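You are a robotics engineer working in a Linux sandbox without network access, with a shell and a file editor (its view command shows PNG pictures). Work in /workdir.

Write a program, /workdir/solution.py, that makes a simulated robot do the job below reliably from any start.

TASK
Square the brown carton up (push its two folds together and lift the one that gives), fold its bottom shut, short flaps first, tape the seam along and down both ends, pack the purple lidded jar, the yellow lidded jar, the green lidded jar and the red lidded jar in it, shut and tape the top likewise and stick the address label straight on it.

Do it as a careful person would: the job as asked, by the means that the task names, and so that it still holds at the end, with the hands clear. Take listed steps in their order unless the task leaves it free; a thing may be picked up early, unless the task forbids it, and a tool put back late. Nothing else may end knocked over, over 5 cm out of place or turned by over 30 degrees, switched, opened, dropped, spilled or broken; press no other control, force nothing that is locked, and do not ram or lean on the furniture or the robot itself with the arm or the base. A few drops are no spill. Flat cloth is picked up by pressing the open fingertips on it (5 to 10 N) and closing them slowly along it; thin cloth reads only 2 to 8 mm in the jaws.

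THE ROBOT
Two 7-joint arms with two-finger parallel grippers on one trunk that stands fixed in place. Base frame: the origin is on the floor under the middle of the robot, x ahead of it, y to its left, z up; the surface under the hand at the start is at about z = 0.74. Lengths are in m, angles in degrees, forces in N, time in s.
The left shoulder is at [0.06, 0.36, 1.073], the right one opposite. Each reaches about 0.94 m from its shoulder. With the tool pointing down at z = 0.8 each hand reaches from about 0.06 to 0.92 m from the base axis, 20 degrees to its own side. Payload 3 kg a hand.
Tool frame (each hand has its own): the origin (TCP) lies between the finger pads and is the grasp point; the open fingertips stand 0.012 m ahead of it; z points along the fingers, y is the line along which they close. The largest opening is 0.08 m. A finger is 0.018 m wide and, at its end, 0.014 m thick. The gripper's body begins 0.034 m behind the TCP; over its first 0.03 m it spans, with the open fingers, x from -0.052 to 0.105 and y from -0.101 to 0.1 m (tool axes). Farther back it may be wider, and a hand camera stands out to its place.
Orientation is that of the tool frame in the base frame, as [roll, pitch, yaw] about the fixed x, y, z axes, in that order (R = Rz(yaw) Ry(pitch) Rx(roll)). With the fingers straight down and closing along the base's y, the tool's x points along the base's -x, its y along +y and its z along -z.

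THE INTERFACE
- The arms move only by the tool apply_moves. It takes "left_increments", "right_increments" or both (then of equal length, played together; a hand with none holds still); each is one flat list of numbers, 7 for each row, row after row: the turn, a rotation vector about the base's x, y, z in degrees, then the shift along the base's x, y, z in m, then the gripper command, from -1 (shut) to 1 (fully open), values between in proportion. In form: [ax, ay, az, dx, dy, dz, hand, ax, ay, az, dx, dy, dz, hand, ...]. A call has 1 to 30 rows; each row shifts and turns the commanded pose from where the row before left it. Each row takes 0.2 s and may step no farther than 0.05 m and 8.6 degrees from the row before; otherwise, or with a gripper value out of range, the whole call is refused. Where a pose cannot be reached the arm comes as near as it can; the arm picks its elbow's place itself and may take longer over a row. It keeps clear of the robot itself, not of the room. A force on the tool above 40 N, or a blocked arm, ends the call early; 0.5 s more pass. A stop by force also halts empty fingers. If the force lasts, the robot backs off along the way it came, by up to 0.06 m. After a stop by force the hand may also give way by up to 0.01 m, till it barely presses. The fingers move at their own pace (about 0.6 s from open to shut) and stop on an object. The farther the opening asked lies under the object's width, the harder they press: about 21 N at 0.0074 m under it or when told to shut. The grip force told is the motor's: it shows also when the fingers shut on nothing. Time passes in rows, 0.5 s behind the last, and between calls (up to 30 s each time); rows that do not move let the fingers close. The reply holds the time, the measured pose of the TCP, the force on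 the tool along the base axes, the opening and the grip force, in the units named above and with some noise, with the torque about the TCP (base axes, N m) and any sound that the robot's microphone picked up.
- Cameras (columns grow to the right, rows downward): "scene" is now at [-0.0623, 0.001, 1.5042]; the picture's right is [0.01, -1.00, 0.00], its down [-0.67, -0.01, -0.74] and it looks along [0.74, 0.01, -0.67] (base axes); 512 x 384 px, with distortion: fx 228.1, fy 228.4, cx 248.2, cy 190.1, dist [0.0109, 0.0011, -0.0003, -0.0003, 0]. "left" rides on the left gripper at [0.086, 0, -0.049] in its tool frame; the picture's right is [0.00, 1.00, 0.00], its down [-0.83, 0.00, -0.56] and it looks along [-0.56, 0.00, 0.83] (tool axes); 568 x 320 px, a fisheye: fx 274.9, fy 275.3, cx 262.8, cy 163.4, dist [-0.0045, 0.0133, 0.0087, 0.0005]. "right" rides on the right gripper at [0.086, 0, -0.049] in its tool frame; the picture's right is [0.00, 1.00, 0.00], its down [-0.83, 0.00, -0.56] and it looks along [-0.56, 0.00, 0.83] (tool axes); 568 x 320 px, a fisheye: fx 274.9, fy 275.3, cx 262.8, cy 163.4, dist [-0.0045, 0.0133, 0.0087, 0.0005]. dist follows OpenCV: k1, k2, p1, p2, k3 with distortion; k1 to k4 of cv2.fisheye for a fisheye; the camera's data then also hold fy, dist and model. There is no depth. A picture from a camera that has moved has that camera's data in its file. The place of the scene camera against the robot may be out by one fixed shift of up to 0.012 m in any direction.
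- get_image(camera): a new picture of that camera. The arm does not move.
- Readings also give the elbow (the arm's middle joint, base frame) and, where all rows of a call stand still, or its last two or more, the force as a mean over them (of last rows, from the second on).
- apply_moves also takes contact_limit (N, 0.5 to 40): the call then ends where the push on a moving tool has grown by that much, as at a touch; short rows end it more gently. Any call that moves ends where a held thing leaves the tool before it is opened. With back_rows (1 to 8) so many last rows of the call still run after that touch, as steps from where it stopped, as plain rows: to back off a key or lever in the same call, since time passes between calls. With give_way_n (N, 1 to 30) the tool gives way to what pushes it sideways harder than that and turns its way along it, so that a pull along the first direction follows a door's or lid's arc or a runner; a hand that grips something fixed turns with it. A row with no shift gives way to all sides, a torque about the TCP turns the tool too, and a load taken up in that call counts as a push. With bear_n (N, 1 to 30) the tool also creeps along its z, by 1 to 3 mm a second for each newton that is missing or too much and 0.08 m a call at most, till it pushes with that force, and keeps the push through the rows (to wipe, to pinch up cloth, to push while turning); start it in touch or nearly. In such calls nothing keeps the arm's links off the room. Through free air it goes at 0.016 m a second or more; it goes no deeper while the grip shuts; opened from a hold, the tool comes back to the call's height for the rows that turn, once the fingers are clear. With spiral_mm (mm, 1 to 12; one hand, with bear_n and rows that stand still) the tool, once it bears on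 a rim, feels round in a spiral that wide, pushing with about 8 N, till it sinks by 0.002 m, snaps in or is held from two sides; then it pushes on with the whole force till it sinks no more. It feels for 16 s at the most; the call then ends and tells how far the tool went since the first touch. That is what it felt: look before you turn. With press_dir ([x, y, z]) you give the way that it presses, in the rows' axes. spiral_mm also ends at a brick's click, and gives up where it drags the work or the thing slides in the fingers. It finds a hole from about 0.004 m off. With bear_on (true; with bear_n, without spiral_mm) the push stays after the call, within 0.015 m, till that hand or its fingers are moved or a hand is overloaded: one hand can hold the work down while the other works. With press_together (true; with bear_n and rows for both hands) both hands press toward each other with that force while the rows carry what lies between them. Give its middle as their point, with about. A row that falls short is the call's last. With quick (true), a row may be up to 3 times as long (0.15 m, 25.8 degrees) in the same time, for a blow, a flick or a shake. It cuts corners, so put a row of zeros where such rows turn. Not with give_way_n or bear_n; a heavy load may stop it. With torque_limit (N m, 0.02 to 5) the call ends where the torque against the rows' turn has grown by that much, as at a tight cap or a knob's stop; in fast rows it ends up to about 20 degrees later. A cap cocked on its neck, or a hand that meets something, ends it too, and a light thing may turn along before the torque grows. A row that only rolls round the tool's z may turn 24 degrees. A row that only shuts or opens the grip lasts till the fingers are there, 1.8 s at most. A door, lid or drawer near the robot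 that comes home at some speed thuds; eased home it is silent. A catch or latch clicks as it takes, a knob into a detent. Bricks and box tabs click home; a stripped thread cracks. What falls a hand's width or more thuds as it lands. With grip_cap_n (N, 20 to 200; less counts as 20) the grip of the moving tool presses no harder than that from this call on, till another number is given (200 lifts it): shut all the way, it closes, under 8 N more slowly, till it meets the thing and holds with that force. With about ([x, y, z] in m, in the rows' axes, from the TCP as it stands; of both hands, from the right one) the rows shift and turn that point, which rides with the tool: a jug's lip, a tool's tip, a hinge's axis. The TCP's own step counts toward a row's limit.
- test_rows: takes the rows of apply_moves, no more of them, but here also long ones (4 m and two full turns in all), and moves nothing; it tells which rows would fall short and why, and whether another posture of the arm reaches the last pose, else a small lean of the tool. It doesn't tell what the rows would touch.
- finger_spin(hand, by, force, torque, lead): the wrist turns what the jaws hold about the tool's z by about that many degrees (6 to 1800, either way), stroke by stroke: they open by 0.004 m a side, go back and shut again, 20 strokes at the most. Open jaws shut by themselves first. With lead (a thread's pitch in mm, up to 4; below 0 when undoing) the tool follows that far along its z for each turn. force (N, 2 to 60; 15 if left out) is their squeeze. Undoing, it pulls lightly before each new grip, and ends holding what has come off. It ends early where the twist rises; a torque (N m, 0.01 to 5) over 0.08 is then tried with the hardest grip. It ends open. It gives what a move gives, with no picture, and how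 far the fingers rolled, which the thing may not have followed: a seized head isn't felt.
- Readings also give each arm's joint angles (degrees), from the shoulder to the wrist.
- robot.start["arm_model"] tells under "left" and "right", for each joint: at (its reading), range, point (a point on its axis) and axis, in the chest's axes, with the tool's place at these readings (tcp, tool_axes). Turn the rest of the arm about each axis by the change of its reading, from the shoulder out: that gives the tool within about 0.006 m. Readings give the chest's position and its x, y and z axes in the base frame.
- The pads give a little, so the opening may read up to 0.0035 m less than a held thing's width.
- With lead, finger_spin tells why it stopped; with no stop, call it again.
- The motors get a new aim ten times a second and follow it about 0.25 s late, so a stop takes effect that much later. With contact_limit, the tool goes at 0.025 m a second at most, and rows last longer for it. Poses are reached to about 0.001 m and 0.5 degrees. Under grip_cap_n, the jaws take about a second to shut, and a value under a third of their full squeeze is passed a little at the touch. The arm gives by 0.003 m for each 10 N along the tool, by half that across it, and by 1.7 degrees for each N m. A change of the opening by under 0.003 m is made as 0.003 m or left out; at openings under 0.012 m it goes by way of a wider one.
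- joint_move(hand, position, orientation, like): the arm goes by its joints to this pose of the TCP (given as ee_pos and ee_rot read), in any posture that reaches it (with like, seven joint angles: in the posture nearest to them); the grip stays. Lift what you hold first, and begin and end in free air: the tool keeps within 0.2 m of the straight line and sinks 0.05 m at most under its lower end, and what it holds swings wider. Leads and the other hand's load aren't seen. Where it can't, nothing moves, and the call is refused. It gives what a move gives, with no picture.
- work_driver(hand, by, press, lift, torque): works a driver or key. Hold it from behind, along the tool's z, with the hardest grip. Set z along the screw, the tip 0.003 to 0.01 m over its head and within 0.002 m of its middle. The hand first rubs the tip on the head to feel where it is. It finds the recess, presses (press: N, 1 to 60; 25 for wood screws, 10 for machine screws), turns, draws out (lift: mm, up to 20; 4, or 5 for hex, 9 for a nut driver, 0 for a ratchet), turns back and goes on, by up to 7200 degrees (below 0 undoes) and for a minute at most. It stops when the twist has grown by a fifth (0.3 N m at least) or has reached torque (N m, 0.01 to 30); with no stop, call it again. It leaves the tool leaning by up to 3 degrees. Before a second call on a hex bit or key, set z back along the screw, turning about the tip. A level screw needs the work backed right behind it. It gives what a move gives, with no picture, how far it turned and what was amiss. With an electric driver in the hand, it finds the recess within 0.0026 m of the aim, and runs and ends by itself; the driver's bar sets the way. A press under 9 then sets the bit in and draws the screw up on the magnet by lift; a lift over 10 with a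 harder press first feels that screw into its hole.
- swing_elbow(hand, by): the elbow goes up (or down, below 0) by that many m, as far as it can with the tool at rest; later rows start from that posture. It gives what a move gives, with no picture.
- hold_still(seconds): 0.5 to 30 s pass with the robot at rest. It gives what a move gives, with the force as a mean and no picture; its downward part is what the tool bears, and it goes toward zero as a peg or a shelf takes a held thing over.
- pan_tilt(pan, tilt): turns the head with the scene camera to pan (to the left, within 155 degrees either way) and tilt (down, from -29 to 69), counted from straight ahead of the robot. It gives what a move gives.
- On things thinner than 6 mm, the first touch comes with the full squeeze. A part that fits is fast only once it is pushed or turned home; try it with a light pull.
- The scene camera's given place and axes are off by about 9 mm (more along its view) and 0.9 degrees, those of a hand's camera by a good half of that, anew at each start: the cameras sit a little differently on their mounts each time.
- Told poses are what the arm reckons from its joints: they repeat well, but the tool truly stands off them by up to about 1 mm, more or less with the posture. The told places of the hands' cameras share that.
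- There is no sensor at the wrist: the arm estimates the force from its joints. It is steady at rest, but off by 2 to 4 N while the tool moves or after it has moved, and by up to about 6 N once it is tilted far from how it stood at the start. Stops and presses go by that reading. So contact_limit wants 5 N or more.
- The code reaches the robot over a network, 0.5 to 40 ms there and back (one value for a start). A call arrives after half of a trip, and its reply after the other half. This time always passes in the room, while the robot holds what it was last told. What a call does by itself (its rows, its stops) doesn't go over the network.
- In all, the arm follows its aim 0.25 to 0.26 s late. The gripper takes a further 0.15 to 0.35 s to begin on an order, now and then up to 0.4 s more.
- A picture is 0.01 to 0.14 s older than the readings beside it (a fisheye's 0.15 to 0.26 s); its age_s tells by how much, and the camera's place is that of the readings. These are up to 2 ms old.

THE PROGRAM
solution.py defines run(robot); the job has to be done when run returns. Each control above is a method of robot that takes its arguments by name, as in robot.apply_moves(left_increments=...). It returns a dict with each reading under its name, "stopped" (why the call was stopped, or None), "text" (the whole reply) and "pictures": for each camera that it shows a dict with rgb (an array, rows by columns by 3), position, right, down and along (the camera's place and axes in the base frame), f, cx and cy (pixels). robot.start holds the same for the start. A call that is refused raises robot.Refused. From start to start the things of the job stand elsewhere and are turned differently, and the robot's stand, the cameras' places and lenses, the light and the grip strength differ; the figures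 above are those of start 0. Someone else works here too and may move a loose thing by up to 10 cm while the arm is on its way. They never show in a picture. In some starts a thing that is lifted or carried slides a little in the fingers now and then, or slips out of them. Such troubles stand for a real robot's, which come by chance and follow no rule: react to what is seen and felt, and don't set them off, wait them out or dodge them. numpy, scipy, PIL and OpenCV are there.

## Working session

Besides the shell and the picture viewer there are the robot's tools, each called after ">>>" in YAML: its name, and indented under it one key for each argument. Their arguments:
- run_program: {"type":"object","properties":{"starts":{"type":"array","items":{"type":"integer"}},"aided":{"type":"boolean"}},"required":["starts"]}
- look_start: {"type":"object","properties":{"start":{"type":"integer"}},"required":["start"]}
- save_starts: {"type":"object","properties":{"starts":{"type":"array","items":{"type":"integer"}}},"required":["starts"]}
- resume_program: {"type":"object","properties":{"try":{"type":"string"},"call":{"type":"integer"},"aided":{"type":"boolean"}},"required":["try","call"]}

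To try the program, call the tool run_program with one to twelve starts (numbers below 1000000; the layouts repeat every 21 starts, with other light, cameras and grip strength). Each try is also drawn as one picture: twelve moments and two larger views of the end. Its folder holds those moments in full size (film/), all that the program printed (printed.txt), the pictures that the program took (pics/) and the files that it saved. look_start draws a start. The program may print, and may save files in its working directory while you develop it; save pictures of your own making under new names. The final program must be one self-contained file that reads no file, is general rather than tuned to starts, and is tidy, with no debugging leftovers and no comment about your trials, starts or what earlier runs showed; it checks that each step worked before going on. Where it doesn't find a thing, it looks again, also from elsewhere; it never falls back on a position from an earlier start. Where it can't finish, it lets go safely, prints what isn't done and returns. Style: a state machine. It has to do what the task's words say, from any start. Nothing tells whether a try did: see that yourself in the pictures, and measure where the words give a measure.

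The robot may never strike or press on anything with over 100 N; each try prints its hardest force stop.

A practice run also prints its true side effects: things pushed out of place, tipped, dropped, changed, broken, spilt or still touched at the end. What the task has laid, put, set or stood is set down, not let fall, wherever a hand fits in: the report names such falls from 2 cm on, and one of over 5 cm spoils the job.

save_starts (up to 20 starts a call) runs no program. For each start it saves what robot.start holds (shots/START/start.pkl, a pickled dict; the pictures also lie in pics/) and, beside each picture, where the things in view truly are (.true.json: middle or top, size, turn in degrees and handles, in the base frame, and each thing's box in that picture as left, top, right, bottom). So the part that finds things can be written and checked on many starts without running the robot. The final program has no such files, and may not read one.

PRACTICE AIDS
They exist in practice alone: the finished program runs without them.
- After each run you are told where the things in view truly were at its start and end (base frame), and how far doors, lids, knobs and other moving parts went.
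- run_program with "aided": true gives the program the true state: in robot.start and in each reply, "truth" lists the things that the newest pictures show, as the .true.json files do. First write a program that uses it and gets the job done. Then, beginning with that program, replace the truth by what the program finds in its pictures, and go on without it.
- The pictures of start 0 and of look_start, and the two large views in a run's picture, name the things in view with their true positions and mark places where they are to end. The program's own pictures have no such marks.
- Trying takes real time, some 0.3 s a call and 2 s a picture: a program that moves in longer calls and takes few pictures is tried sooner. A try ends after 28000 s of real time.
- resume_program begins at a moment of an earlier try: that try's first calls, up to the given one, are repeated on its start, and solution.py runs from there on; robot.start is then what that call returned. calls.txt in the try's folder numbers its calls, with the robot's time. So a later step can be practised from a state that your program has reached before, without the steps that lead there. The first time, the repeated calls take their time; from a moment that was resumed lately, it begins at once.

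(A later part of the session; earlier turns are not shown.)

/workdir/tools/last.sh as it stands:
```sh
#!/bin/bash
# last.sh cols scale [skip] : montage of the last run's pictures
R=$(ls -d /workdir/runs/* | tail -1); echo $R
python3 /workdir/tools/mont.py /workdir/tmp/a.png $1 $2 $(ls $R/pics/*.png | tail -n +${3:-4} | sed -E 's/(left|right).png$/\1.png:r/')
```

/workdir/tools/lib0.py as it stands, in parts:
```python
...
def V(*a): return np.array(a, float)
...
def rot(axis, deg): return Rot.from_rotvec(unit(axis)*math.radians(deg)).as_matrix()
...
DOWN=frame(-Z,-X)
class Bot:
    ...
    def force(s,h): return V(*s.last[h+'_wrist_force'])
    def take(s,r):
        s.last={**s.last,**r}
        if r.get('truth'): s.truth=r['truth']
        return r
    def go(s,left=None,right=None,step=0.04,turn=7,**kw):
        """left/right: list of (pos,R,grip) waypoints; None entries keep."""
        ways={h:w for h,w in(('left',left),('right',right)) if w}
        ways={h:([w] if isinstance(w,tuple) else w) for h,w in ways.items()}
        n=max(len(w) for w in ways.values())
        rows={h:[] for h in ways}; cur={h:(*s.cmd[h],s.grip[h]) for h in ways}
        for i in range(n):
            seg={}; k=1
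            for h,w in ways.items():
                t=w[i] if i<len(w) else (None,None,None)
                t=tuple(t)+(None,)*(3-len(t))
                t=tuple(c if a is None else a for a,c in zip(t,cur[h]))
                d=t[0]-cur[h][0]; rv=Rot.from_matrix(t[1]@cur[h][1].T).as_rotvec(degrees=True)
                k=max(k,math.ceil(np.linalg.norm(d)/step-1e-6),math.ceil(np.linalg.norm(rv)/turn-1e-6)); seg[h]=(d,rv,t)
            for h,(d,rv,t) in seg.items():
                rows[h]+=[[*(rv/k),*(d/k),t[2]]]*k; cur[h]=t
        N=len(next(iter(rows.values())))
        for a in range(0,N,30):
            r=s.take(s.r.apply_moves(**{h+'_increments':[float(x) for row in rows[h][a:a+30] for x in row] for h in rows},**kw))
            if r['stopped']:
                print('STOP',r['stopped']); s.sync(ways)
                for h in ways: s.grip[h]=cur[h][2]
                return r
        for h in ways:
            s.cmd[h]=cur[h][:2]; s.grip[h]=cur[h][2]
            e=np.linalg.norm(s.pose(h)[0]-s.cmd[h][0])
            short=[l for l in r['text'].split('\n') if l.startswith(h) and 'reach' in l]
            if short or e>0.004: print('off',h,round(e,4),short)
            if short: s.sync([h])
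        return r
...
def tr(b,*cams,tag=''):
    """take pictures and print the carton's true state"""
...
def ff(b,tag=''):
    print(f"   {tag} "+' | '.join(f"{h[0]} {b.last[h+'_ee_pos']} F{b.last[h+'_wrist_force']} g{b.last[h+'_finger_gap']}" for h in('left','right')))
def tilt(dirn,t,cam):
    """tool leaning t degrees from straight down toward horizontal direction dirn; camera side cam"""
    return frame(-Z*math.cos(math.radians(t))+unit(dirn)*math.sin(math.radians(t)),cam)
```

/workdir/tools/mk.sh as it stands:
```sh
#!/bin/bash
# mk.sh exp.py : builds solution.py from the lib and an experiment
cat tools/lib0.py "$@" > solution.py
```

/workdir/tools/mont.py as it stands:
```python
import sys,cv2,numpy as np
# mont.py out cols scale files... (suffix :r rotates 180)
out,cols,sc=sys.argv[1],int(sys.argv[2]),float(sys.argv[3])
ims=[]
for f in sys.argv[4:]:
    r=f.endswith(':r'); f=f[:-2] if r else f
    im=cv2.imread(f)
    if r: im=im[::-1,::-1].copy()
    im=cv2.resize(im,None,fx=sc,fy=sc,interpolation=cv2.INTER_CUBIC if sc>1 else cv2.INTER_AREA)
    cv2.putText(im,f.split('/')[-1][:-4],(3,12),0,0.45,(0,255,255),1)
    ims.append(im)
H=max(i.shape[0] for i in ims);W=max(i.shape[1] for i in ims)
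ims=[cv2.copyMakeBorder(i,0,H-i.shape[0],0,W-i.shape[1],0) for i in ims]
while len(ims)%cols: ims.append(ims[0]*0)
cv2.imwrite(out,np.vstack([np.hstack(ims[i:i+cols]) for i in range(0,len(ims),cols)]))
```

```bash
cd /workdir; cat $(ls -d runs/* | tail -1)/printed.txt; tools/last.sh 4 0.7
```

```text
    l [0.5002, 0.3496, 1.0] F[1.7, 0.2, 0.8] g0.08 | r [0.7506, -0.0498, 0.7705] F[-1.1, -1.2, -0.5] g0.08
    l [0.5003, 0.3497, 1.0] F[1.7, 0.2, 0.8] g0.08 | r [0.7507, -0.0496, 0.7659] F[-0.4, -0.9, 0.3] g0.08
    l [0.5003, 0.3497, 1.0] F[1.8, 0.2, 0.7] g0.08 | r [0.7504, -0.0496, 0.7641] F[-0.1, 0.0, -0.3] g0.08
    l [0.5002, 0.3497, 1.0] F[1.9, 0.2, 0.8] g0.08 | r [0.7506, -0.0496, 0.7638] F[-1.3, -0.1, 3.1] g0.08
    l [0.5002, 0.3497, 1.0001] F[1.8, 0.2, 0.8] g0.08 | r [0.7507, -0.0495, 0.7637] F[-2.2, -0.6, 5.2] g0.08
off right 0.0041 []
    l [0.5003, 0.3496, 1.0] F[1.8, 0.2, 0.7] g0.08 | r [0.6213, -0.0291, 0.7638] F[1.1, 1.8, 6.4] g0.08
[] t=14.2 c=[0.621, 0.04, 0.742] yaw=-90.0 tilt=0 bbf=0.0 btf=0.0 BW=178.0 fbf=0.0 ftf=0.0 lbf=0.0 ltf=0.0 lw=2.0 rbf=-0.0 rtf=-0.0 rw=2.0
   down l [0.6209, 0.157, 0.7558] F[0.3, 0.3, -0.2] g0.0499 | r [0.6217, -0.2146, 0.7548] F[-0.3, -0.2, -0.4] g0.0499
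    l [0.6208, 0.1493, 0.7555] F[0.1, -0.3, 0.5] g0.0499 | r [0.6214, -0.2149, 0.7545] F[-0.3, -0.2, -0.5] g0.0499
    l [0.6209, 0.1493, 0.7557] F[0.2, -0.4, 0.4] g0.0499 | r [0.6215, -0.2093, 0.7547] F[-1.0, -0.3, -0.9] g0.0499
    l [0.6209, 0.1493, 0.7556] F[0.1, -0.3, 0.5] g0.0499 | r [0.6216, -0.2072, 0.7547] F[-0.5, -0.6, -1.0] g0.0499
    l [0.6209, 0.1493, 0.7556] F[0.1, -0.4, 0.4] g0.0499 | r [0.6213, -0.2047, 0.7546] F[-0.7, -0.1, -0.9] g0.0499
    l [0.6209, 0.1493, 0.7556] F[0.1, -0.4, 0.4] g0.0499 | r [0.6213, -0.2027, 0.7546] F[-0.9, -0.6, -0.7] g0.0499
    l [0.621, 0.1497, 0.7557] F[-0.5, 0.7, 1.2] g0.0499 | r [0.6215, -0.2013, 0.7547] F[-0.6, -2.2, -0.2] g0.0499
    l [0.6211, 0.1504, 0.7561] F[-0.4, 1.8, 1.7] g0.0499 | r [0.6215, -0.2005, 0.7548] F[-0.9, -4.0, 0.0] g0.0499
    l [0.6214, 0.1509, 0.7563] F[-0.1, 2.9, 2.2] g0.0499 | r [0.6215, -0.1993, 0.7549] F[-1.0, -6.7, 0.1] g0.0499
    l [0.6216, 0.1509, 0.757] F[-0.1, 4.0, 3.8] g0.0499 | r [0.6218, -0.1979, 0.7548] F[-0.8, -6.8, -0.5] g0.0499
    l [0.6216, 0.1509, 0.7577] F[-0.8, 4.3, 4.4] g0.0501 | r [0.6206, -0.1957, 0.7549] F[-0.4, -7.0, 0.0] g0.0499
    l [0.6217, 0.1513, 0.7581] F[-0.4, 4.6, 4.8] g0.0501 | r [0.6207, -0.1939, 0.755] F[-0.6, -8.3, 0.1] g0.0499
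[] t=24.8 c=[0.621, 0.05, 0.742] yaw=-90.0 tilt=0 bbf=0.0 btf=0.0 BW=178.0 fbf=0.0 ftf=0.0 lbf=0.0 ltf=0.0 lw=2.0 rbf=-0.0 rtf=-0.0 rw=2.0
   3 l [0.6218, 0.1514, 0.7581] F[-0.2, 4.9, 5.0] g0.0499 | r [0.6207, -0.1931, 0.761] F[0.5, -6.6, -2.0] g0.0499
[] t=25.8 c=[0.621, 0.051, 0.743] yaw=-90.0 tilt=1 bbf=0.0 btf=0.0 BW=178.0 fbf=0.0 ftf=0.0 lbf=0.0 ltf=0.0 lw=2.0 rbf=-0.0 rtf=-0.0 rw=2.0
   6 l [0.6219, 0.1515, 0.7581] F[-0.3, 5.1, 5.2] g0.0499 | r [0.6211, -0.1925, 0.769] F[-0.6, -6.8, -2.5] g0.0499
[] t=26.7 c=[0.621, 0.051, 0.746] yaw=-90.0 tilt=2 bbf=0.0 btf=0.0 BW=178.0 fbf=0.0 ftf=0.0 lbf=0.0 ltf=0.0 lw=2.0 rbf=-0.0 rtf=-0.0 rw=2.0
   10 l [0.6219, 0.1516, 0.7582] F[0.4, 4.9, 4.8] g0.0499 | r [0.6211, -0.1916, 0.7789] F[-0.9, -7.3, -1.6] g0.0499
[] t=27.6 c=[0.621, 0.051, 0.749] yaw=-90.0 tilt=4 bbf=0.0 btf=0.0 BW=178.0 fbf=0.0 ftf=0.0 lbf=0.0 ltf=0.0 lw=2.0 rbf=-0.0 rtf=-0.0 rw=2.0
   20 l [0.6222, 0.152, 0.7589] F[0.2, 6.3, 6.3] g0.0501 | r [0.6216, -0.1862, 0.803] F[-0.2, -10.0, 0.4] g0.0499
[] t=29.2 c=[0.621, 0.054, 0.756] yaw=-90.0 tilt=8 bbf=0.0 btf=0.0 BW=178.0 fbf=0.0 ftf=0.0 lbf=0.0 ltf=0.0 lw=2.0 rbf=-0.0 rtf=-0.0 rw=2.0
off right 0.006 []
   30 l [0.6223, 0.1533, 0.7596] F[-0.7, 8.6, 6.4] g0.0499 | r [0.6215, -0.1781, 0.8255] F[-0.8, -15.1, 1.3] g0.0499
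[] t=30.7 c=[0.621, 0.059, 0.762] yaw=-90.0 tilt=12 btf=0.0 BW=178.0 fbf=0.0 ftf=0.0 lbf=0.0 ltf=0.0 lw=2.0 rbf=-0.0 rtf=-0.0 rw=2.0
off right 0.0144 []
   45 l [0.6235, 0.1565, 0.7614] F[-0.8, 15.2, 10.2] g0.0501 | r [0.623, -0.1641, 0.8559] F[-4.8, -31.0, 7.6] g0.0499
[] t=32.9 c=[0.622, 0.067, 0.771] yaw=-90.0 tilt=18 btf=0.0 BW=178.0 fbf=0.0 ftf=-0.0 lbf=0.0 ltf=0.3 lw=2.0 rbf=-0.0 rtf=-0.0 rw=2.0
[] t=32.9 c=[0.622, 0.067, 0.771] yaw=-90.0 tilt=18 btf=0.0 BW=178.0 fbf=0.0 ftf=-0.0 lbf=0.0 ltf=0.3 lw=2.0 rbf=-0.0 rtf=-0.0 rw=2.0
[] t=34.8 c=[0.621, 0.057, 0.742] yaw=-90.0 tilt=0 btf=0.3 BW=178.0 fbf=0.2 ftf=-0.0 lbf=-0.1 ltf=0.2 lw=2.0 rbf=-0.1 rtf=-0.0 rw=2.0
[] t=40.4 c=[0.621, 0.057, 0.742] yaw=-90.0 tilt=0 btf=0.3 BW=178.0 fbf=0.2 ftf=-0.0 lbf=-0.1 ltf=0.2 lw=2.0 rbf=-0.1 rtf=-0.0 rw=2.0
/workdir/runs/007_start19
```

View /workdir/tmp/a.png

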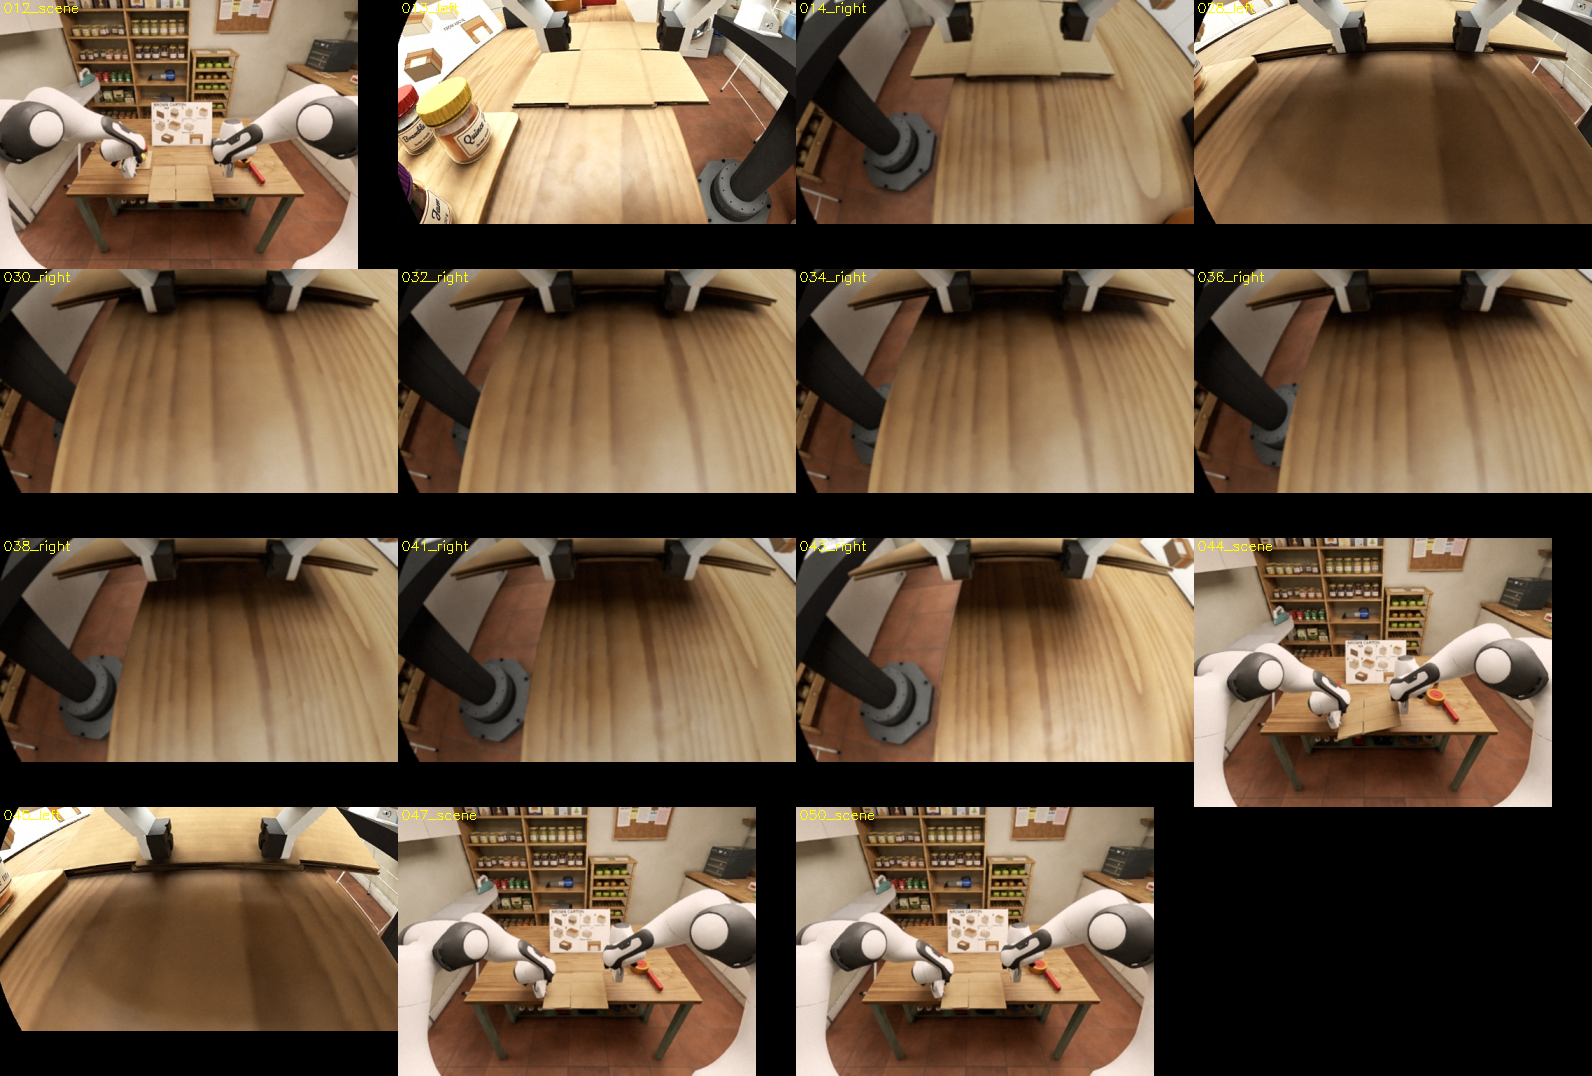

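```bash
cd /workdir; cat >> tools/lib0.py <<'E'
import builtins
def print(*a,**k):
    with open('log.txt','a') as f: builtins.print(*a,file=f,**k)
E
cat > exp/e3.py <<'E'
def run(robot):
    b=Bot(robot)
    b.go(right=(V(0.75,-0.05,0.85),DOWN),left=(V(0.5,0.35,1.0),DOWN))
    b.go(right=[(V(0.75,-0.05,0.77),DOWN),(V(0.75,-0.05,0.76),DOWN)],step=0.02)
    b.go(right=(V(0.62,-0.06,0.76),DOWN),step=0.02)
    b.go(right=(V(0.62,-0.06,0.85),DOWN))
    for var in 'AB':
        if var=='A': RL=tilt(-Y,0,Y); RR=tilt(Y,0,-Y); g=0.25; w=0.009
        else: RL=RR=DOWN; g=-1; w=0.014
        b.go(right=(V(0.62,-0.27,0.85),RR,g),left=(V(0.62,0.15,0.85),RL,g))
        D=tr(b,'left',tag=var)
        c=V(*D['brown carton']['centre']); yl=c[1]+0.095+w; yr=c[1]-0.235-w; x=c[0]
        b.go(right=(V(x,yr-0.008,0.7525),RR),left=(V(x,yl+0.006,0.7515),RL),step=0.02); ff(b,'down')
        d=0
        def push(d,h): b.go(right=(V(x,yr+d,0.7525+h),RR),left=(V(x,yl-d,0.7515),RL),step=0.003); ff(b,(d,h))
        for i in range(8):
            d=0.0025*i; push(d,0)
            if b.force('right')[1]<-24: break
        tr(b,'right')
        for h in (0.005,0.012,0.02,0.035):
            push(d+h*h/0.28/2,h); D=tr(b,'right')
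        if D['brown carton left wall']['now']>5: break
        push(d,0.002); push(-0.008,0.002)
        b.go(right=(V(x,yr-0.01,0.85),RR),left=(V(x,yl+0.01,0.85),RL))
    tr(b,'scene','left')
E
tools/mk.sh exp/e3.py; cat > tools/log.sh <<'E'
#!/bin/bash
R=$(ls -d /workdir/runs/* | tail -1); echo $R $(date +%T); cat $(find $R -name log.txt) | cut -c1-${1:-260}
E
chmod +x tools/log.sh
```

```text
(no output)
```

>>> run_program:
  starts: [19]
  aided: true

```text
start 19: the program ran to its end; ended at 43 s after 46 calls; force stops 1, the hardest at 40 N; side effects: jam carton is still touched; jam carton right is still touched; jam carton back is still touched; jam carton left is still touched; picture: runs/008_start19/film.png
truly, at the start (base frame, m): brown carton middle [0.75, 0.02, 0.742], turned -90.0 degrees; purple lidded jar middle [0.762, 0.29, 0.782], turned -98.0 degrees; brown carton inside top [0.705, 0.02, 0.813], turned -90.0 degrees; yellow lidded jar middle [0.762, 0.2, 0.782], turned -80.0 degrees; green lidded jar middle [0.848, 0.29, 0.782], turned -85.0 degrees; red lidded jar middle [0.848, 0.2, 0.782], turned -102.0 degrees; address label middle [0.859, -0.31, 0.815], turned -90.0 degrees; brown carton back bottom flap middle [0.664, -0.12, 0.751], turned to 0.0 degrees (shut 90.0, open 0.0); brown carton back wall middle [0.75, -0.12, 0.751], turned to 178.0 degrees (shut 90.0, open 0.0); brown carton front bottom flap middle [0.664, 0.02, 0.742], turned to 0.0 degrees (shut 90.0, open 0.0); brown carton left bottom flap middle [0.668, 0.045, 0.748], turned to 0.0 degrees (shut 90.0, open 0.0); parcel board middle [0.805, 0.245, 0.745], turned -90.0 degrees
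truly, at the end (base frame, m): brown carton middle [0.622, 0.01, 0.742], turned -90.0 degrees; purple lidded jar middle [0.762, 0.29, 0.782], turned -98.0 degrees; brown carton inside top [0.577, 0.01, 0.813], turned -90.0 degrees; yellow lidded jar middle [0.762, 0.2, 0.782], turned -80.0 degrees; green lidded jar middle [0.848, 0.29, 0.782], turned -85.0 degrees; red lidded jar middle [0.848, 0.2, 0.782], turned -102.0 degrees; brown carton left wall middle [0.622, 0.039, 0.766], turned to 16.9 degrees (shut 90.0, open 0.0); brown carton right wall middle [0.622, -0.153, 0.762], turned to 16.9 degrees (shut 90.0, open 0.0); brown carton back wall middle [0.622, -0.124, 0.786], turned to 163.1 degrees (shut 90.0, open 0.0); brown carton left bottom flap middle [0.539, 0.039, 0.766], turned to 0.0 degrees (shut 90.0, open 0.0); brown carton left top flap middle [0.704, 0.039, 0.766], turned to 0.0 degrees (shut 90.0, open 0.0); brown carton right bottom flap middle [0.54, -0.153, 0.762], turned to -0.0 degrees (shut 90.0, open 0.0); brown carton right top flap middle [0.705, -0.152, 0.762], turned to -0.0 degrees (shut 90.0, open 0.0); brown carton back bottom flap middle [0.536, -0.124, 0.786], turned to 0.0 degrees (shut 90.0, open 0.0); brown carton front bottom flap middle [0.535, 0.01, 0.742], turned to 0.0 degrees (shut 90.0, open 0.0); brown carton back top flap middle [0.709, -0.123, 0.786], turned to 0.0 degrees (shut 90.0, open 0.0)
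truly, parts that move: brown carton back bottom flap turns from 90 (shut) to 0 (open) degrees: 0 at the start, 0 to 0 on the way, 0 at the end; brown carton back wall turns from 90 (shut) to 0 (open) degrees: 178 at the start, 163.1 to 178 on the way, 163.1 at the end; brown carton front bottom flap turns from 90 (shut) to 0 (open) degrees: 0 at the start, 0 to 0 on the way, 0 at the end; brown carton left bottom flap turns from 90 (shut) to 0 (open) degrees: 0 at the start, 0 to 0 on the way, 0 at the end; brown carton left wall turns from 90 (shut) to 0 (open) degrees: 2 at the start, 2 to 16.9 on the way, 16.9 at the end; brown carton back top flap turns from 90 (shut) to 0 (open) degrees: 0 at the start, 0 to 0 on the way, 0 at the end; brown carton front top flap turns from 90 (shut) to 0 (open) degrees: 0 at the start, 0 to 0 on the way, 0 at the end; brown carton left top flap turns from 90 (shut) to 0 (open) degrees: 0 at the start, 0 to 0 on the way, 0 at the end
```

```bash
cd /workdir; tools/log.sh
```

```text
/workdir/runs/008_start19 20:40:44
off right 0.0045 []
[A] t=10.0 c=[0.621, 0.011, 0.742] yaw=-90.0 tilt=0 bbf=0.0 btf=0.0 BW=178.0 fbf=0.0 ftf=0.0 lbf=0.0 ltf=0.0 lw=2.0
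   down l [0.6205, 0.1205, 0.7523] F[0.3, 0.4, 1.4] g0.0499 | r [0.6207, -0.2412, 0.7519] F[-1.4, -0.2, -0.2] g0.0499
   (0.0, 0) l [0.6206, 0.1147, 0.7524] F[1.5, 1.7, 0.1] g0.0499 | r [0.6217, -0.2334, 0.752] F[-1.4, -1.1, -0.9] g0.0499
   (0.0025, 0) l [0.6211, 0.1148, 0.7524] F[0.9, 7.3, 1.2] g0.0499 | r [0.6218, -0.233, 0.752] F[-1.3, -6.3, -0.8] g0.0499
off left 0.005 []
off right 0.0051 []
   (0.005, 0) l [0.6218, 0.1149, 0.7522] F[1.9, 10.9, 1.6] g0.0499 | r [0.6217, -0.233, 0.752] F[-1.3, -10.9, -1.0] g0.0501
off left 0.0074 []
off right 0.0075 []
   (0.0075, 0) l [0.6221, 0.1148, 0.7522] F[1.8, 16.7, 2.9] g0.0499 | r [0.6221, -0.2329, 0.752] F[-1.8, -15.3, -0.1] g0.0501
off left 0.0098 []
off right 0.0099 []
   (0.01, 0) l [0.6228, 0.1146, 0.7523] F[0.7, 21.2, 3.4] g0.0499 | r [0.6218, -0.2329, 0.752] F[-0.9, -20.9, 0.8] g0.0499
off left 0.0123 []
off right 0.0125 []
   (0.0125, 0) l [0.6229, 0.1146, 0.7524] F[0.6, 27.1, 4.4] g0.0499 | r [0.6223, -0.2329, 0.752] F[-2.4, -25.2, 0.6] g0.0499
[] t=16.6 c=[0.621, 0.011, 0.742] yaw=-90.0 tilt=0 btf=0.0 BW=178.0 ftf=0.0 lbf=0.0 ltf=0.0 lw=2.0 rbf=-0.0 rtf=-0.0 rw=2.0
off left 0.0121 []
off right 0.0126 []
   (0.012544642857142858, 0.005) l [0.6229, 0.1144, 0.7524] F[0.6, 27.0, 3.9] g0.0499 | r [0.6217, -0.2329, 0.7558] F[-1.4, -26.5, -1.4] g0.0499
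[] t=17.5 c=[0.621, 0.011, 0.743] yaw=-90.0 tilt=1 btf=0.0 BW=178.0 ftf=0.0 lbf=0.0 ltf=0.0 lw=2.0 rbf=-0.0 rtf=-0.0 rw=2.0
off left 0.0125 []
off right 0.0122 []
   (0.012757142857142858, 0.012) l [0.623, 0.1145, 0.7524] F[0.7, 26.9, 3.8] g0.0499 | r [0.6217, -0.2324, 0.7638] F[-0.5, -25.3, -0.8] g0.0499
[] t=18.6 c=[0.621, 0.011, 0.745] yaw=-90.0 tilt=2 btf=0.0 BW=178.0 ftf=0.0 lbf=0.0 ltf=0.0 lw=2.0 rbf=-0.0 rtf=-0.0 rw=2.0
off left 0.013 []
off right 0.0124 []
   (0.013214285714285715, 0.02) l [0.6229, 0.1146, 0.7524] F[0.7, 27.2, 4.1] g0.0499 | r [0.6219, -0.2321, 0.7712] F[-0.7, -26.3, 0.8] g0.0499
[] t=19.8 c=[0.621, 0.011, 0.747] yaw=-90.0 tilt=3 btf=0.0 BW=178.0 ftf=0.0 lbf=0.0 ltf=0.0 lw=2.0 rbf=-0.0 rtf=-0.0 rw=2.0
off left 0.0144 []
off right 0.0127 []
   (0.014687500000000001, 0.035) l [0.6237, 0.1144, 0.7522] F[-0.5, 30.6, 4.2] g0.0499 | r [0.6227, -0.2309, 0.7869] F[-1.4, -25.9, 0.3] g0.0501
[] t=21.5 c=[0.622, 0.011, 0.752] yaw=-90.0 tilt=6 btf=0.0 BW=178.0 ftf=0.0 lbf=0.0 ltf=0.0 lw=2.0 rbf=-0.0 rtf=-0.0 rw=2.0
off left 0.0121 []
off right 0.0128 []
   (0.0125, 0.002) l [0.6232, 0.1144, 0.7521] F[0.6, 25.4, 4.5] g0.0499 | r [0.6223, -0.2331, 0.7525] F[-1.0, -23.9, -0.2] g0.0499
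   (-0.008, 0.002) l [0.621, 0.1229, 0.7524] F[-0.8, 0.2, -0.3] g0.0499 | r [0.6214, -0.2408, 0.7537] F[-0.3, 0.6, -2.0] g0.0499
[B] t=30.7 c=[0.62, 0.011, 0.742] yaw=-90.0 tilt=0 bbf=0.0 btf=0.0 BW=178.0 lbf=0.0 ltf=0.0 lw=2.0 rbf=-0.0 rtf=-0.0 rw=2.0
STOP stopped in row 6 (left hand): the force on the tool passed its limit at 40 N (the readings are from after the stop); the commanded pose is now the measured one
   down l [0.6195, 0.1258, 0.7524] F[-1.6, 0.9, 4.7] g0.0 | r [0.6191, -0.247, 0.7519] F[-2.0, 1.0, -0.5] g0.0
   (0.0, 0) l [0.6197, 0.1207, 0.7524] F[-0.1, 1.4, 1.4] g0.0 | r [0.6203, -0.2378, 0.7522] F[-0.7, -0.1, -0.2] g0.0
   (0.0025, 0) l [0.6197, 0.1202, 0.7524] F[-1.1, 6.4, 2.9] g0.0 | r [0.6201, -0.2368, 0.7522] F[-0.3, -3.6, -0.3] g0.0
off left 0.0048 []
   (0.005, 0) l [0.6198, 0.1197, 0.7524] F[-2.2, 10.6, 3.7] g0.0 | r [0.6202, -0.2367, 0.7522] F[-0.3, -8.1, -0.2] g0.0
off left 0.0069 []
off right 0.006 []
   (0.0075, 0) l [0.6199, 0.1193, 0.7524] F[-3.6, 14.9, 4.9] g0.0 | r [0.6205, -0.2365, 0.7522] F[-0.6, -11.5, 0.3] g0.0
off left 0.0092 []
off right 0.0083 []
   (0.01, 0) l [0.6201, 0.1191, 0.7525] F[-4.8, 19.3, 5.8] g0.0 | r [0.6207, -0.2363, 0.7525] F[-0.1, -16.5, 0.6] g0.0
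off left 0.0115 []
off right 0.0107 []
   (0.0125, 0) l [0.6203, 0.119, 0.7525] F[-6.0, 23.2, 6.7] g0.0 | r [0.621, -0.2362, 0.7523] F[0.1, -20.9, 1.1] g0.0
off left 0.0139 []
off right 0.013 []
   (0.015, 0) l [0.6204, 0.1189, 0.7525] F[-5.2, 28.5, 7.0] g0.0 | r [0.6209, -0.236, 0.7523] F[-0.5, -24.8, 1.4] g0.0
[] t=38.4 c=[0.621, 0.012, 0.742] yaw=-90.0 tilt=0 bbf=0.0 btf=0.0 BW=178.0 fbf=0.0 ftf=0.0 lbf=0.0 ltf=0.0 lw=2.0 rbf=-0.0
off left 0.0139 []
off right 0.013 []
   (0.015044642857142857, 0.005) l [0.6204, 0.1188, 0.7525] F[-4.9, 28.4, 7.2] g0.0 | r [0.6207, -0.2359, 0.757] F[0.0, -23.4, 0.1] g0.0
[] t=39.3 c=[0.621, 0.012, 0.742] yaw=-90.0 tilt=0 bbf=0.0 BW=176.2 fbf=0.0 ftf=0.0 lbf=0.0 ltf=0.0 lw=3.8 rbf=-0.0 rw=3.8
off left 0.0142 []
off right 0.012 []
   (0.015257142857142856, 0.012) l [0.6206, 0.1189, 0.7524] F[-4.9, 28.3, 6.9] g0.0 | r [0.6211, -0.2347, 0.7647] F[0.8, -24.0, 0.3] g0.0
[] t=40.4 c=[0.621, 0.012, 0.742] yaw=-90.0 tilt=0 bbf=0.0 btf=0.0 BW=172.9 fbf=0.0 lbf=0.0 ltf=0.0 lw=7.1 rbf=-0.0 rw=7.1
off left 0.0146 []
off right 0.0115 []
   (0.015714285714285715, 0.02) l [0.6206, 0.1188, 0.7524] F[-5.3, 30.3, 7.4] g0.0 | r [0.6209, -0.2338, 0.7724] F[-1.3, -23.4, 1.6] g0.0
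[] t=41.6 c=[0.621, 0.011, 0.742] yaw=-90.0 tilt=0 bbf=0.0 BW=169.7 fbf=0.0 lbf=0.0 ltf=0.0 lw=10.3 rbf=-0.0 rtf=-0.0 rw=10.3
off left 0.0154 []
off right 0.0107 []
   (0.0171875, 0.035) l [0.621, 0.1182, 0.7523] F[-5.3, 30.0, 7.4] g0.0 | r [0.6214, -0.2314, 0.7881] F[-1.6, -21.7, 3.3] g0.0
[] t=43.3 c=[0.622, 0.01, 0.742] yaw=-90.0 tilt=0 bbf=0.0 BW=163.1 fbf=0.0 lbf=0.0 ltf=0.0 lw=16.9 rbf=-0.0 rtf=-0.0 rw=16.9
[] t=43.3 c=[0.622, 0.01, 0.742] yaw=-90.0 tilt=0 bbf=0.0 btf=0.0 BW=163.1 fbf=0.0 lbf=0.0 ltf=0.0 lw=16.9 rbf=-0.0 rtf=-0.0 rw=16.9
```

```bash
cd /workdir; sed -i 's/if short or e>0.004/if short or e>0.02/' tools/lib0.py; tail -5 runs/008_start19/calls.txt; cat > exp/e4.py <<'E'
def run(robot):
    b=Bot(robot); b.grip={'left':-1,'right':-1}
    x=0.621
    def arc(th,yl):
        a=math.radians(th); return V(x,yl-0.19-0.14*math.cos(a)-0.014,0.7525+0.14*(math.sin(a)-0.035))
    # relax the push gradually, then let go
    ff(b)
    for i in range(4):
        b.go(left=(b.cmd['left'][0]+V(0,0.004,0),),right=(b.cmd['right'][0]+V(0,-0.004,0),)); ff(b); tr(b,'right')
    b.go(left=(b.cmd['left'][0]+V(0,0.01,0.003),),right=(b.cmd['right'][0]+V(0,-0.02,0),)); ff(b); tr(b,'right')
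    b.take(robot.hold_still(seconds=5)); tr(b,'right','scene')
E
tools/mk.sh exp/e4.py
```

```text
42 41.6 s get_image
43 43.3 s apply_moves
44 43.3 s get_image
45 43.4 s get_image
46 43.4 s get_image
```

>>> resume_program:
  try: "runs/008_start19"
  call: 44
  aided: true

```text
start 19: the program ran to its end; ended at 53 s after 13 calls; force stops 1, the hardest at 40 N; side effects: none; picture: runs/009_start19/film.png
truly, at the start (base frame, m): brown carton middle [0.75, 0.02, 0.742], turned -90.0 degrees; purple lidded jar middle [0.762, 0.29, 0.782], turned -98.0 degrees; brown carton inside top [0.705, 0.02, 0.813], turned -90.0 degrees; yellow lidded jar middle [0.762, 0.2, 0.782], turned -80.0 degrees; green lidded jar middle [0.848, 0.29, 0.782], turned -85.0 degrees; red lidded jar middle [0.848, 0.2, 0.782], turned -102.0 degrees; address label middle [0.859, -0.31, 0.815], turned -90.0 degrees; brown carton back bottom flap middle [0.664, -0.12, 0.751], turned to 0.0 degrees (shut 90.0, open 0.0); brown carton back wall middle [0.75, -0.12, 0.751], turned to 178.0 degrees (shut 90.0, open 0.0); brown carton front bottom flap middle [0.664, 0.02, 0.742], turned to 0.0 degrees (shut 90.0, open 0.0); brown carton left bottom flap middle [0.668, 0.045, 0.748], turned to 0.0 degrees (shut 90.0, open 0.0); parcel board middle [0.805, 0.245, 0.745], turned -90.0 degrees
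truly, at the end (base frame, m): brown carton middle [0.621, 0.009, 0.742], turned -90.0 degrees; purple lidded jar middle [0.762, 0.29, 0.782], turned -98.0 degrees; brown carton inside top [0.576, 0.009, 0.814], turned -90.0 degrees; yellow lidded jar middle [0.762, 0.2, 0.782], turned -80.0 degrees; green lidded jar middle [0.848, 0.29, 0.782], turned -85.0 degrees; red lidded jar middle [0.848, 0.2, 0.782], turned -102.0 degrees; address label middle [0.859, -0.31, 0.815], turned -90.0 degrees; brown carton left wall middle [0.621, 0.034, 0.748], turned to 2.0 degrees (shut 90.0, open 0.0); brown carton right wall middle [0.621, -0.157, 0.744], turned to 2.0 degrees (shut 90.0, open 0.0); brown carton left bottom flap middle [0.538, 0.034, 0.748], turned to 0.0 degrees (shut 90.0, open 0.0); brown carton left top flap middle [0.703, 0.034, 0.748], turned to 0.0 degrees (shut 90.0, open 0.0); brown carton back wall middle [0.621, -0.131, 0.751], turned to 178.0 degrees (shut 90.0, open 0.0); brown carton right bottom flap middle [0.539, -0.156, 0.744], turned to -0.0 degrees (shut 90.0, open 0.0); brown carton right top flap middle [0.703, -0.156, 0.744], turned to -0.0 degrees (shut 90.0, open 0.0); brown carton front bottom flap middle [0.535, 0.009, 0.742], turned to -0.0 degrees (shut 90.0, open 0.0); brown carton front top flap middle [0.707, 0.009, 0.742], turned to 0.0 degrees (shut 90.0, open 0.0)
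truly, parts that move: brown carton back bottom flap turns from 90 (shut) to 0 (open) degrees: 0 at the start, 0 to 0 on the way, 0 at the end; brown carton back wall turns from 90 (shut) to 0 (open) degrees: 178 at the start, 163.1 to 178 on the way, 178 at the end; brown carton front bottom flap turns from 90 (shut) to 0 (open) degrees: 0 at the start, 0 to 0 on the way, -0 at the end; brown carton left bottom flap turns from 90 (shut) to 0 (open) degrees: 0 at the start, 0 to 0 on the way, 0 at the end; brown carton left wall turns from 90 (shut) to 0 (open) degrees: 2 at the start, 2 to 16.9 on the way, 2 at the end; brown carton back top flap turns from 90 (shut) to 0 (open) degrees: 0 at the start, 0 to 0 on the way, 0 at the end; brown carton front top flap turns from 90 (shut) to 0 (open) degrees: 0 at the start, 0 to 0 on the way, 0 at the end; brown carton left top flap turns from 90 (shut) to 0 (open) degrees: 0 at the start, 0 to 0 on the way, 0 at the end
```

```bash
cd /workdir; tools/log.sh
```

```text
/workdir/runs/009_start19 20:42:57
    l [0.6209, 0.1183, 0.7524] F[-5.4, 30.0, 7.3] g0.0 | r [0.6214, -0.2312, 0.7883] F[-1.6, -21.7, 3.2] g0.0
    l [0.6213, 0.1175, 0.7526] F[-2.3, 21.0, 5.7] g0.0 | r [0.621, -0.2326, 0.7881] F[-0.9, -16.4, 2.4] g0.0
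[] t=44.1 c=[0.622, 0.009, 0.742] yaw=-90.0 tilt=0 bbf=0.0 BW=163.1 fbf=0.0 lbf=0.0 ltf=0.0 lw=16.9 rbf=-0.0 rtf=-0.0 rw=16.9
    l [0.621, 0.1167, 0.7523] F[-1.3, 12.1, 3.7] g0.0 | r [0.6204, -0.2339, 0.7879] F[-0.6, -11.1, 0.8] g0.0
[] t=44.8 c=[0.621, 0.008, 0.742] yaw=-90.0 tilt=0 bbf=0.0 BW=163.2 fbf=0.0 lbf=0.0 ltf=0.0 lw=16.9 rbf=-0.0 rtf=-0.0 rw=16.9
    l [0.6209, 0.1174, 0.7522] F[1.1, 6.3, 2.6] g0.0 | r [0.6204, -0.2352, 0.7867] F[-0.8, -4.3, -0.2] g0.0
[] t=45.5 c=[0.621, 0.008, 0.744] yaw=-90.0 tilt=1 bbf=0.0 btf=0.0 BW=166.3 lbf=0.0 ltf=0.0 lw=13.7 rbf=-0.0 rtf=-0.0 rw=13.7
    l [0.6202, 0.1187, 0.7524] F[3.1, -0.6, 1.6] g0.0 | r [0.6203, -0.2366, 0.7878] F[-0.7, 0.8, -1.0] g0.0
[] t=46.2 c=[0.621, 0.009, 0.747] yaw=-90.0 tilt=3 bbf=0.0 BW=171.5 fbf=0.0 lbf=0.0 ltf=0.0 lw=8.5 rbf=-0.0 rtf=-0.0 rw=8.5
    l [0.6195, 0.129, 0.7546] F[0.8, -0.1, 0.2] g0.0 | r [0.6206, -0.2567, 0.7874] F[-0.4, 1.0, -0.9] g0.0
[] t=47.1 c=[0.621, 0.009, 0.742] yaw=-90.0 tilt=0 BW=178.0 fbf=-0.0 ftf=0.0 lbf=0.0 ltf=0.0 lw=2.0 rbf=-0.0 rtf=-0.0 rw=2.0
[] t=52.7 c=[0.621, 0.009, 0.742] yaw=-90.0 tilt=0 BW=178.0 fbf=-0.0 ftf=0.0 lbf=0.0 ltf=0.0 lw=2.0 rbf=-0.0 rtf=-0.0 rw=2.0
```

```bash
cd /workdir; cat > exp/e4.py <<'E'
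def run(robot):
    b=Bot(robot); b.grip={'left':-1,'right':-1}
    x=0.621; yl=0.104
    def rpos(th,sq):
        a=math.radians(th); return V(x,yl-0.19-0.14*math.cos(a)-0.014+sq,0.7525+0.14*(math.sin(a)-0.035))
    b.cmd['left']=(V(x,0.1183-0.0154,0.7515),DOWN); b.cmd['right']=(V(x,-0.2312+0.0107,0.7875),DOWN)
    def lpose(t,sq):
        R=rot(X,-t)@DOWN
        return V(x,yl+0.028-sq,0.7405)-R@V(0,0.014,0.012),R
    for th,t,sq in ((20,0,0.008),(25,8,0.006),(30,12,0.005),(36,16,0.005),(42,19,0.005),(48,21,0.005)):
        b.go(left=lpose(t,sq),right=(rpos(th,sq),DOWN),step=0.005,turn=2); ff(b,th); tr(b,'right')
    tr(b,'scene')
    for th in (44,40,35,30,25,20):
        b.go(right=(rpos(th,0.0),DOWN),step=0.005,turn=2); ff(b,th); tr(b,'right')
    b.go(left=(b.cmd['left'][0]+V(0,0.02,0.003),),right=(b.cmd['right'][0]+V(0,-0.03,0),)); ff(b); tr(b,'right')
    b.take(robot.hold_still(seconds=5)); tr(b,'right','scene')
E
tools/mk.sh exp/e4.py
```

```text
(no output)
```

>>> resume_program:
  try: "runs/008_start19"
  call: 44
  aided: true

```text
start 19: the program ran to its end; ended at 63 s after 30 calls; force stops 0; side effects: none; picture: runs/010_start19/film.png
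truly, at the start (base frame, m): brown carton middle [0.75, 0.02, 0.742], turned -90.0 degrees; purple lidded jar middle [0.762, 0.29, 0.782], turned -98.0 degrees; brown carton inside top [0.705, 0.02, 0.813], turned -90.0 degrees; yellow lidded jar middle [0.762, 0.2, 0.782], turned -80.0 degrees; green lidded jar middle [0.848, 0.29, 0.782], turned -85.0 degrees; red lidded jar middle [0.848, 0.2, 0.782], turned -102.0 degrees; address label middle [0.859, -0.31, 0.815], turned -90.0 degrees; brown carton back bottom flap middle [0.664, -0.12, 0.751], turned to 0.0 degrees (shut 90.0, open 0.0); brown carton back wall middle [0.75, -0.12, 0.751], turned to 178.0 degrees (shut 90.0, open 0.0); brown carton front bottom flap middle [0.664, 0.02, 0.742], turned to 0.0 degrees (shut 90.0, open 0.0); brown carton left bottom flap middle [0.668, 0.045, 0.748], turned to 0.0 degrees (shut 90.0, open 0.0); parcel board middle [0.805, 0.245, 0.745], turned -90.0 degrees
truly, at the end (base frame, m): brown carton middle [0.621, 0.008, 0.742], turned -90.0 degrees; purple lidded jar middle [0.762, 0.29, 0.782], turned -98.0 degrees; brown carton inside top [0.576, 0.007, 0.814], turned -90.0 degrees; yellow lidded jar middle [0.762, 0.2, 0.782], turned -80.0 degrees; green lidded jar middle [0.848, 0.29, 0.782], turned -85.0 degrees; red lidded jar middle [0.848, 0.2, 0.782], turned -102.0 degrees; address label middle [0.859, -0.31, 0.815], turned -90.0 degrees; brown carton left wall middle [0.621, 0.037, 0.768], turned to 18.9 degrees (shut 90.0, open 0.0); brown carton right wall middle [0.621, -0.154, 0.765], turned to 18.9 degrees (shut 90.0, open 0.0); brown carton left bottom flap middle [0.538, 0.037, 0.768], turned to 0.0 degrees (shut 90.0, open 0.0); brown carton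 left top flap middle [0.703, 0.037, 0.768], turned to 0.0 degrees (shut 90.0, open 0.0); brown carton back wall middle [0.621, -0.125, 0.791], turned to 161.1 degrees (shut 90.0, open 0.0); brown carton right bottom flap middle [0.539, -0.155, 0.765], turned to 0.0 degrees (shut 90.0, open 0.0); brown carton right top flap middle [0.704, -0.154, 0.765], turned to -0.0 degrees (shut 90.0, open 0.0); brown carton front bottom flap middle [0.534, 0.007, 0.742], turned to -0.0 degrees (shut 90.0, open 0.0); brown carton front top flap middle [0.707, 0.008, 0.742], turned to 0.0 degrees (shut 90.0, open 0.0)
truly, parts that move: brown carton back bottom flap turns from 90 (shut) to 0 (open) degrees: 0 at the start, 0 to 0 on the way, 0 at the end; brown carton back wall turns from 90 (shut) to 0 (open) degrees: 178 at the start, 128.8 to 178 on the way, 161.1 at the end; brown carton front bottom flap turns from 90 (shut) to 0 (open) degrees: 0 at the start, 0 to 0 on the way, -0 at the end; brown carton left bottom flap turns from 90 (shut) to 0 (open) degrees: 0 at the start, 0 to 0 on the way, 0 at the end; brown carton left wall turns from 90 (shut) to 0 (open) degrees: 16.9 at the start, 16.9 to 51.2 on the way, 18.9 at the end; brown carton right wall turns from 90 (shut) to 0 (open) degrees: 16.9 at the start, 16.9 to 51.2 on the way, 18.9 at the end; brown carton left top flap turns from 90 (shut) to 0 (open) degrees: 0 at the start, 0 to 0 on the way, 0 at the end; brown carton right bottom flap turns from 90 (shut) to 0 (open) degrees: -0 at the start, -0 to -0 on the way, 0 at the end
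```

```bash
cd /workdir; tools/log.sh 130
```

```text
/workdir/runs/010_start19 20:44:37
   20 l [0.6211, 0.1174, 0.7523] F[2.3, 15.7, 1.3] g0.0 | r [0.621, -0.2303, 0.7959] F[0.1, -14.2, 1.8] g0.0
[] t=44.3 c=[0.622, 0.009, 0.742] yaw=-90.0 tilt=0 bbf=0.0 btf=0.0 BW=159.7 fbf=0.0 lbf=0.0 ltf=0.0 lw=20.3 rbf=-0.0 rtf=-0.0 rw=2
   25 l [0.6207, 0.1191, 0.754] F[1.0, 10.4, 0.8] g0.0 | r [0.6216, -0.2257, 0.8071] F[-1.7, -9.4, 0.8] g0.0
[] t=45.6 c=[0.622, 0.009, 0.743] yaw=-90.0 tilt=1 bbf=0.0 btf=0.0 BW=153.7 fbf=0.0 lbf=0.0 ltf=0.0 lw=26.3 rbf=-0.0 rtf=-0.0 rw=2
   30 l [0.6201, 0.1198, 0.7547] F[1.9, 7.6, -1.4] g0.0 | r [0.6205, -0.2201, 0.818] F[-1.3, -7.2, -0.1] g0.0
[] t=46.7 c=[0.621, 0.009, 0.745] yaw=-90.0 tilt=2 bbf=0.0 btf=0.0 BW=148.0 lbf=0.0 ltf=0.0 lw=32.0 rbf=-0.0 rtf=-0.0 rw=32.0
   36 l [0.6203, 0.1208, 0.7556] F[1.4, 6.0, -2.0] g0.0 | r [0.6206, -0.2122, 0.8303] F[-1.4, -7.9, 2.0] g0.0
[] t=48.0 c=[0.621, 0.01, 0.745] yaw=-90.0 tilt=2 bbf=0.0 btf=0.0 BW=141.6 lbf=0.0 ltf=0.0 lw=38.4 rbf=-0.0 rtf=-0.0 rw=38.4
   42 l [0.6205, 0.1213, 0.7562] F[0.1, 5.9, -1.3] g0.0 | r [0.6213, -0.2025, 0.8426] F[-1.3, -6.7, 2.3] g0.0
[] t=49.1 c=[0.621, 0.01, 0.746] yaw=-90.0 tilt=3 bbf=0.0 btf=0.0 BW=134.5 lbf=0.0 ltf=0.0 lw=45.5 rbf=-0.0 rtf=-0.0 rw=45.5
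   48 l [0.6209, 0.1221, 0.7569] F[1.0, 7.1, -1.8] g0.0 | r [0.6211, -0.1928, 0.8519] F[0.1, -7.7, 0.3] g0.0
[] t=50.2 c=[0.622, 0.01, 0.747] yaw=-90.0 tilt=3 bbf=0.0 btf=0.0 BW=128.9 fbf=0.0 lbf=0.0 ltf=0.0 lw=51.1 rbf=-0.0 rtf=-0.0 rw=51
[] t=50.2 c=[0.622, 0.01, 0.747] yaw=-90.0 tilt=3 bbf=0.0 btf=0.0 BW=128.8 fbf=0.0 lbf=0.0 ltf=0.0 lw=51.2 rbf=-0.0 rtf=-0.0 rw=51
   44 l [0.62, 0.1202, 0.7566] F[0.6, 5.3, -2.3] g0.0 | r [0.6202, -0.2023, 0.8451] F[-0.9, -3.2, 1.3] g0.0
[] t=51.4 c=[0.621, 0.008, 0.747] yaw=-90.0 tilt=3 bbf=0.0 btf=0.0 BW=132.9 fbf=0.0 lbf=0.0 ltf=0.0 lw=47.1 rbf=-0.0 rtf=-0.0 rw=4
   40 l [0.62, 0.1201, 0.7568] F[0.7, 5.1, -2.2] g0.0 | r [0.6204, -0.2086, 0.8381] F[-1.2, -2.6, 2.1] g0.0
[] t=52.3 c=[0.621, 0.008, 0.747] yaw=-90.0 tilt=3 bbf=0.0 btf=0.0 BW=136.7 fbf=0.0 lbf=0.0 ltf=0.0 lw=43.3 rbf=-0.0 rtf=-0.0 rw=4
   35 l [0.62, 0.1201, 0.7568] F[0.6, 5.0, -2.0] g0.0 | r [0.6209, -0.2157, 0.8285] F[0.2, -1.8, 1.0] g0.0
[] t=53.5 c=[0.621, 0.008, 0.747] yaw=-90.0 tilt=3 bbf=0.0 btf=0.0 BW=141.6 fbf=0.0 lbf=0.0 ltf=0.0 lw=38.4 rbf=-0.0 rtf=-0.0 rw=3
   30 l [0.62, 0.12, 0.7569] F[0.5, 4.8, -1.8] g0.0 | r [0.6206, -0.2227, 0.8179] F[-0.6, -2.7, 0.2] g0.0
[] t=54.6 c=[0.621, 0.008, 0.747] yaw=-90.0 tilt=3 bbf=0.0 btf=0.0 BW=146.7 fbf=0.0 lbf=0.0 ltf=0.0 lw=33.3 rbf=-0.0 rtf=-0.0 rw=3
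   25 l [0.62, 0.1199, 0.757] F[0.6, 4.4, -1.8] g0.0 | r [0.6207, -0.2282, 0.8073] F[-1.4, -2.2, -0.7] g0.0
[] t=55.7 c=[0.621, 0.008, 0.747] yaw=-90.0 tilt=3 bbf=0.0 btf=0.0 BW=151.4 fbf=0.0 ftf=0.0 lbf=0.0 ltf=0.0 lw=28.6 rbf=-0.0 rtf=-
   20 l [0.62, 0.1199, 0.7571] F[0.4, 4.7, -1.3] g0.0 | r [0.6207, -0.2327, 0.7957] F[-1.5, -2.1, -0.3] g0.0
[] t=56.9 c=[0.621, 0.008, 0.747] yaw=-90.0 tilt=3 bbf=0.0 btf=0.0 BW=156.6 fbf=0.0 ftf=0.0 lbf=0.0 ltf=0.0 lw=23.4 rbf=-0.0 rtf=-
    l [0.6196, 0.1388, 0.7607] F[1.4, -0.9, 0.9] g0.0 | r [0.6202, -0.2612, 0.7954] F[-0.6, 0.6, -1.5] g0.0
[] t=57.6 c=[0.621, 0.008, 0.742] yaw=-90.0 tilt=0 bbf=0.0 btf=0.0 BW=161.1 fbf=-0.0 ftf=0.0 lbf=0.0 ltf=0.0 lw=18.9 rbf=0.0 rtf=-
[] t=63.1 c=[0.621, 0.008, 0.742] yaw=-90.0 tilt=0 bbf=0.0 btf=0.0 BW=161.1 fbf=-0.0 ftf=0.0 lbf=0.0 ltf=0.0 lw=18.9 rbf=0.0 rtf=-
```

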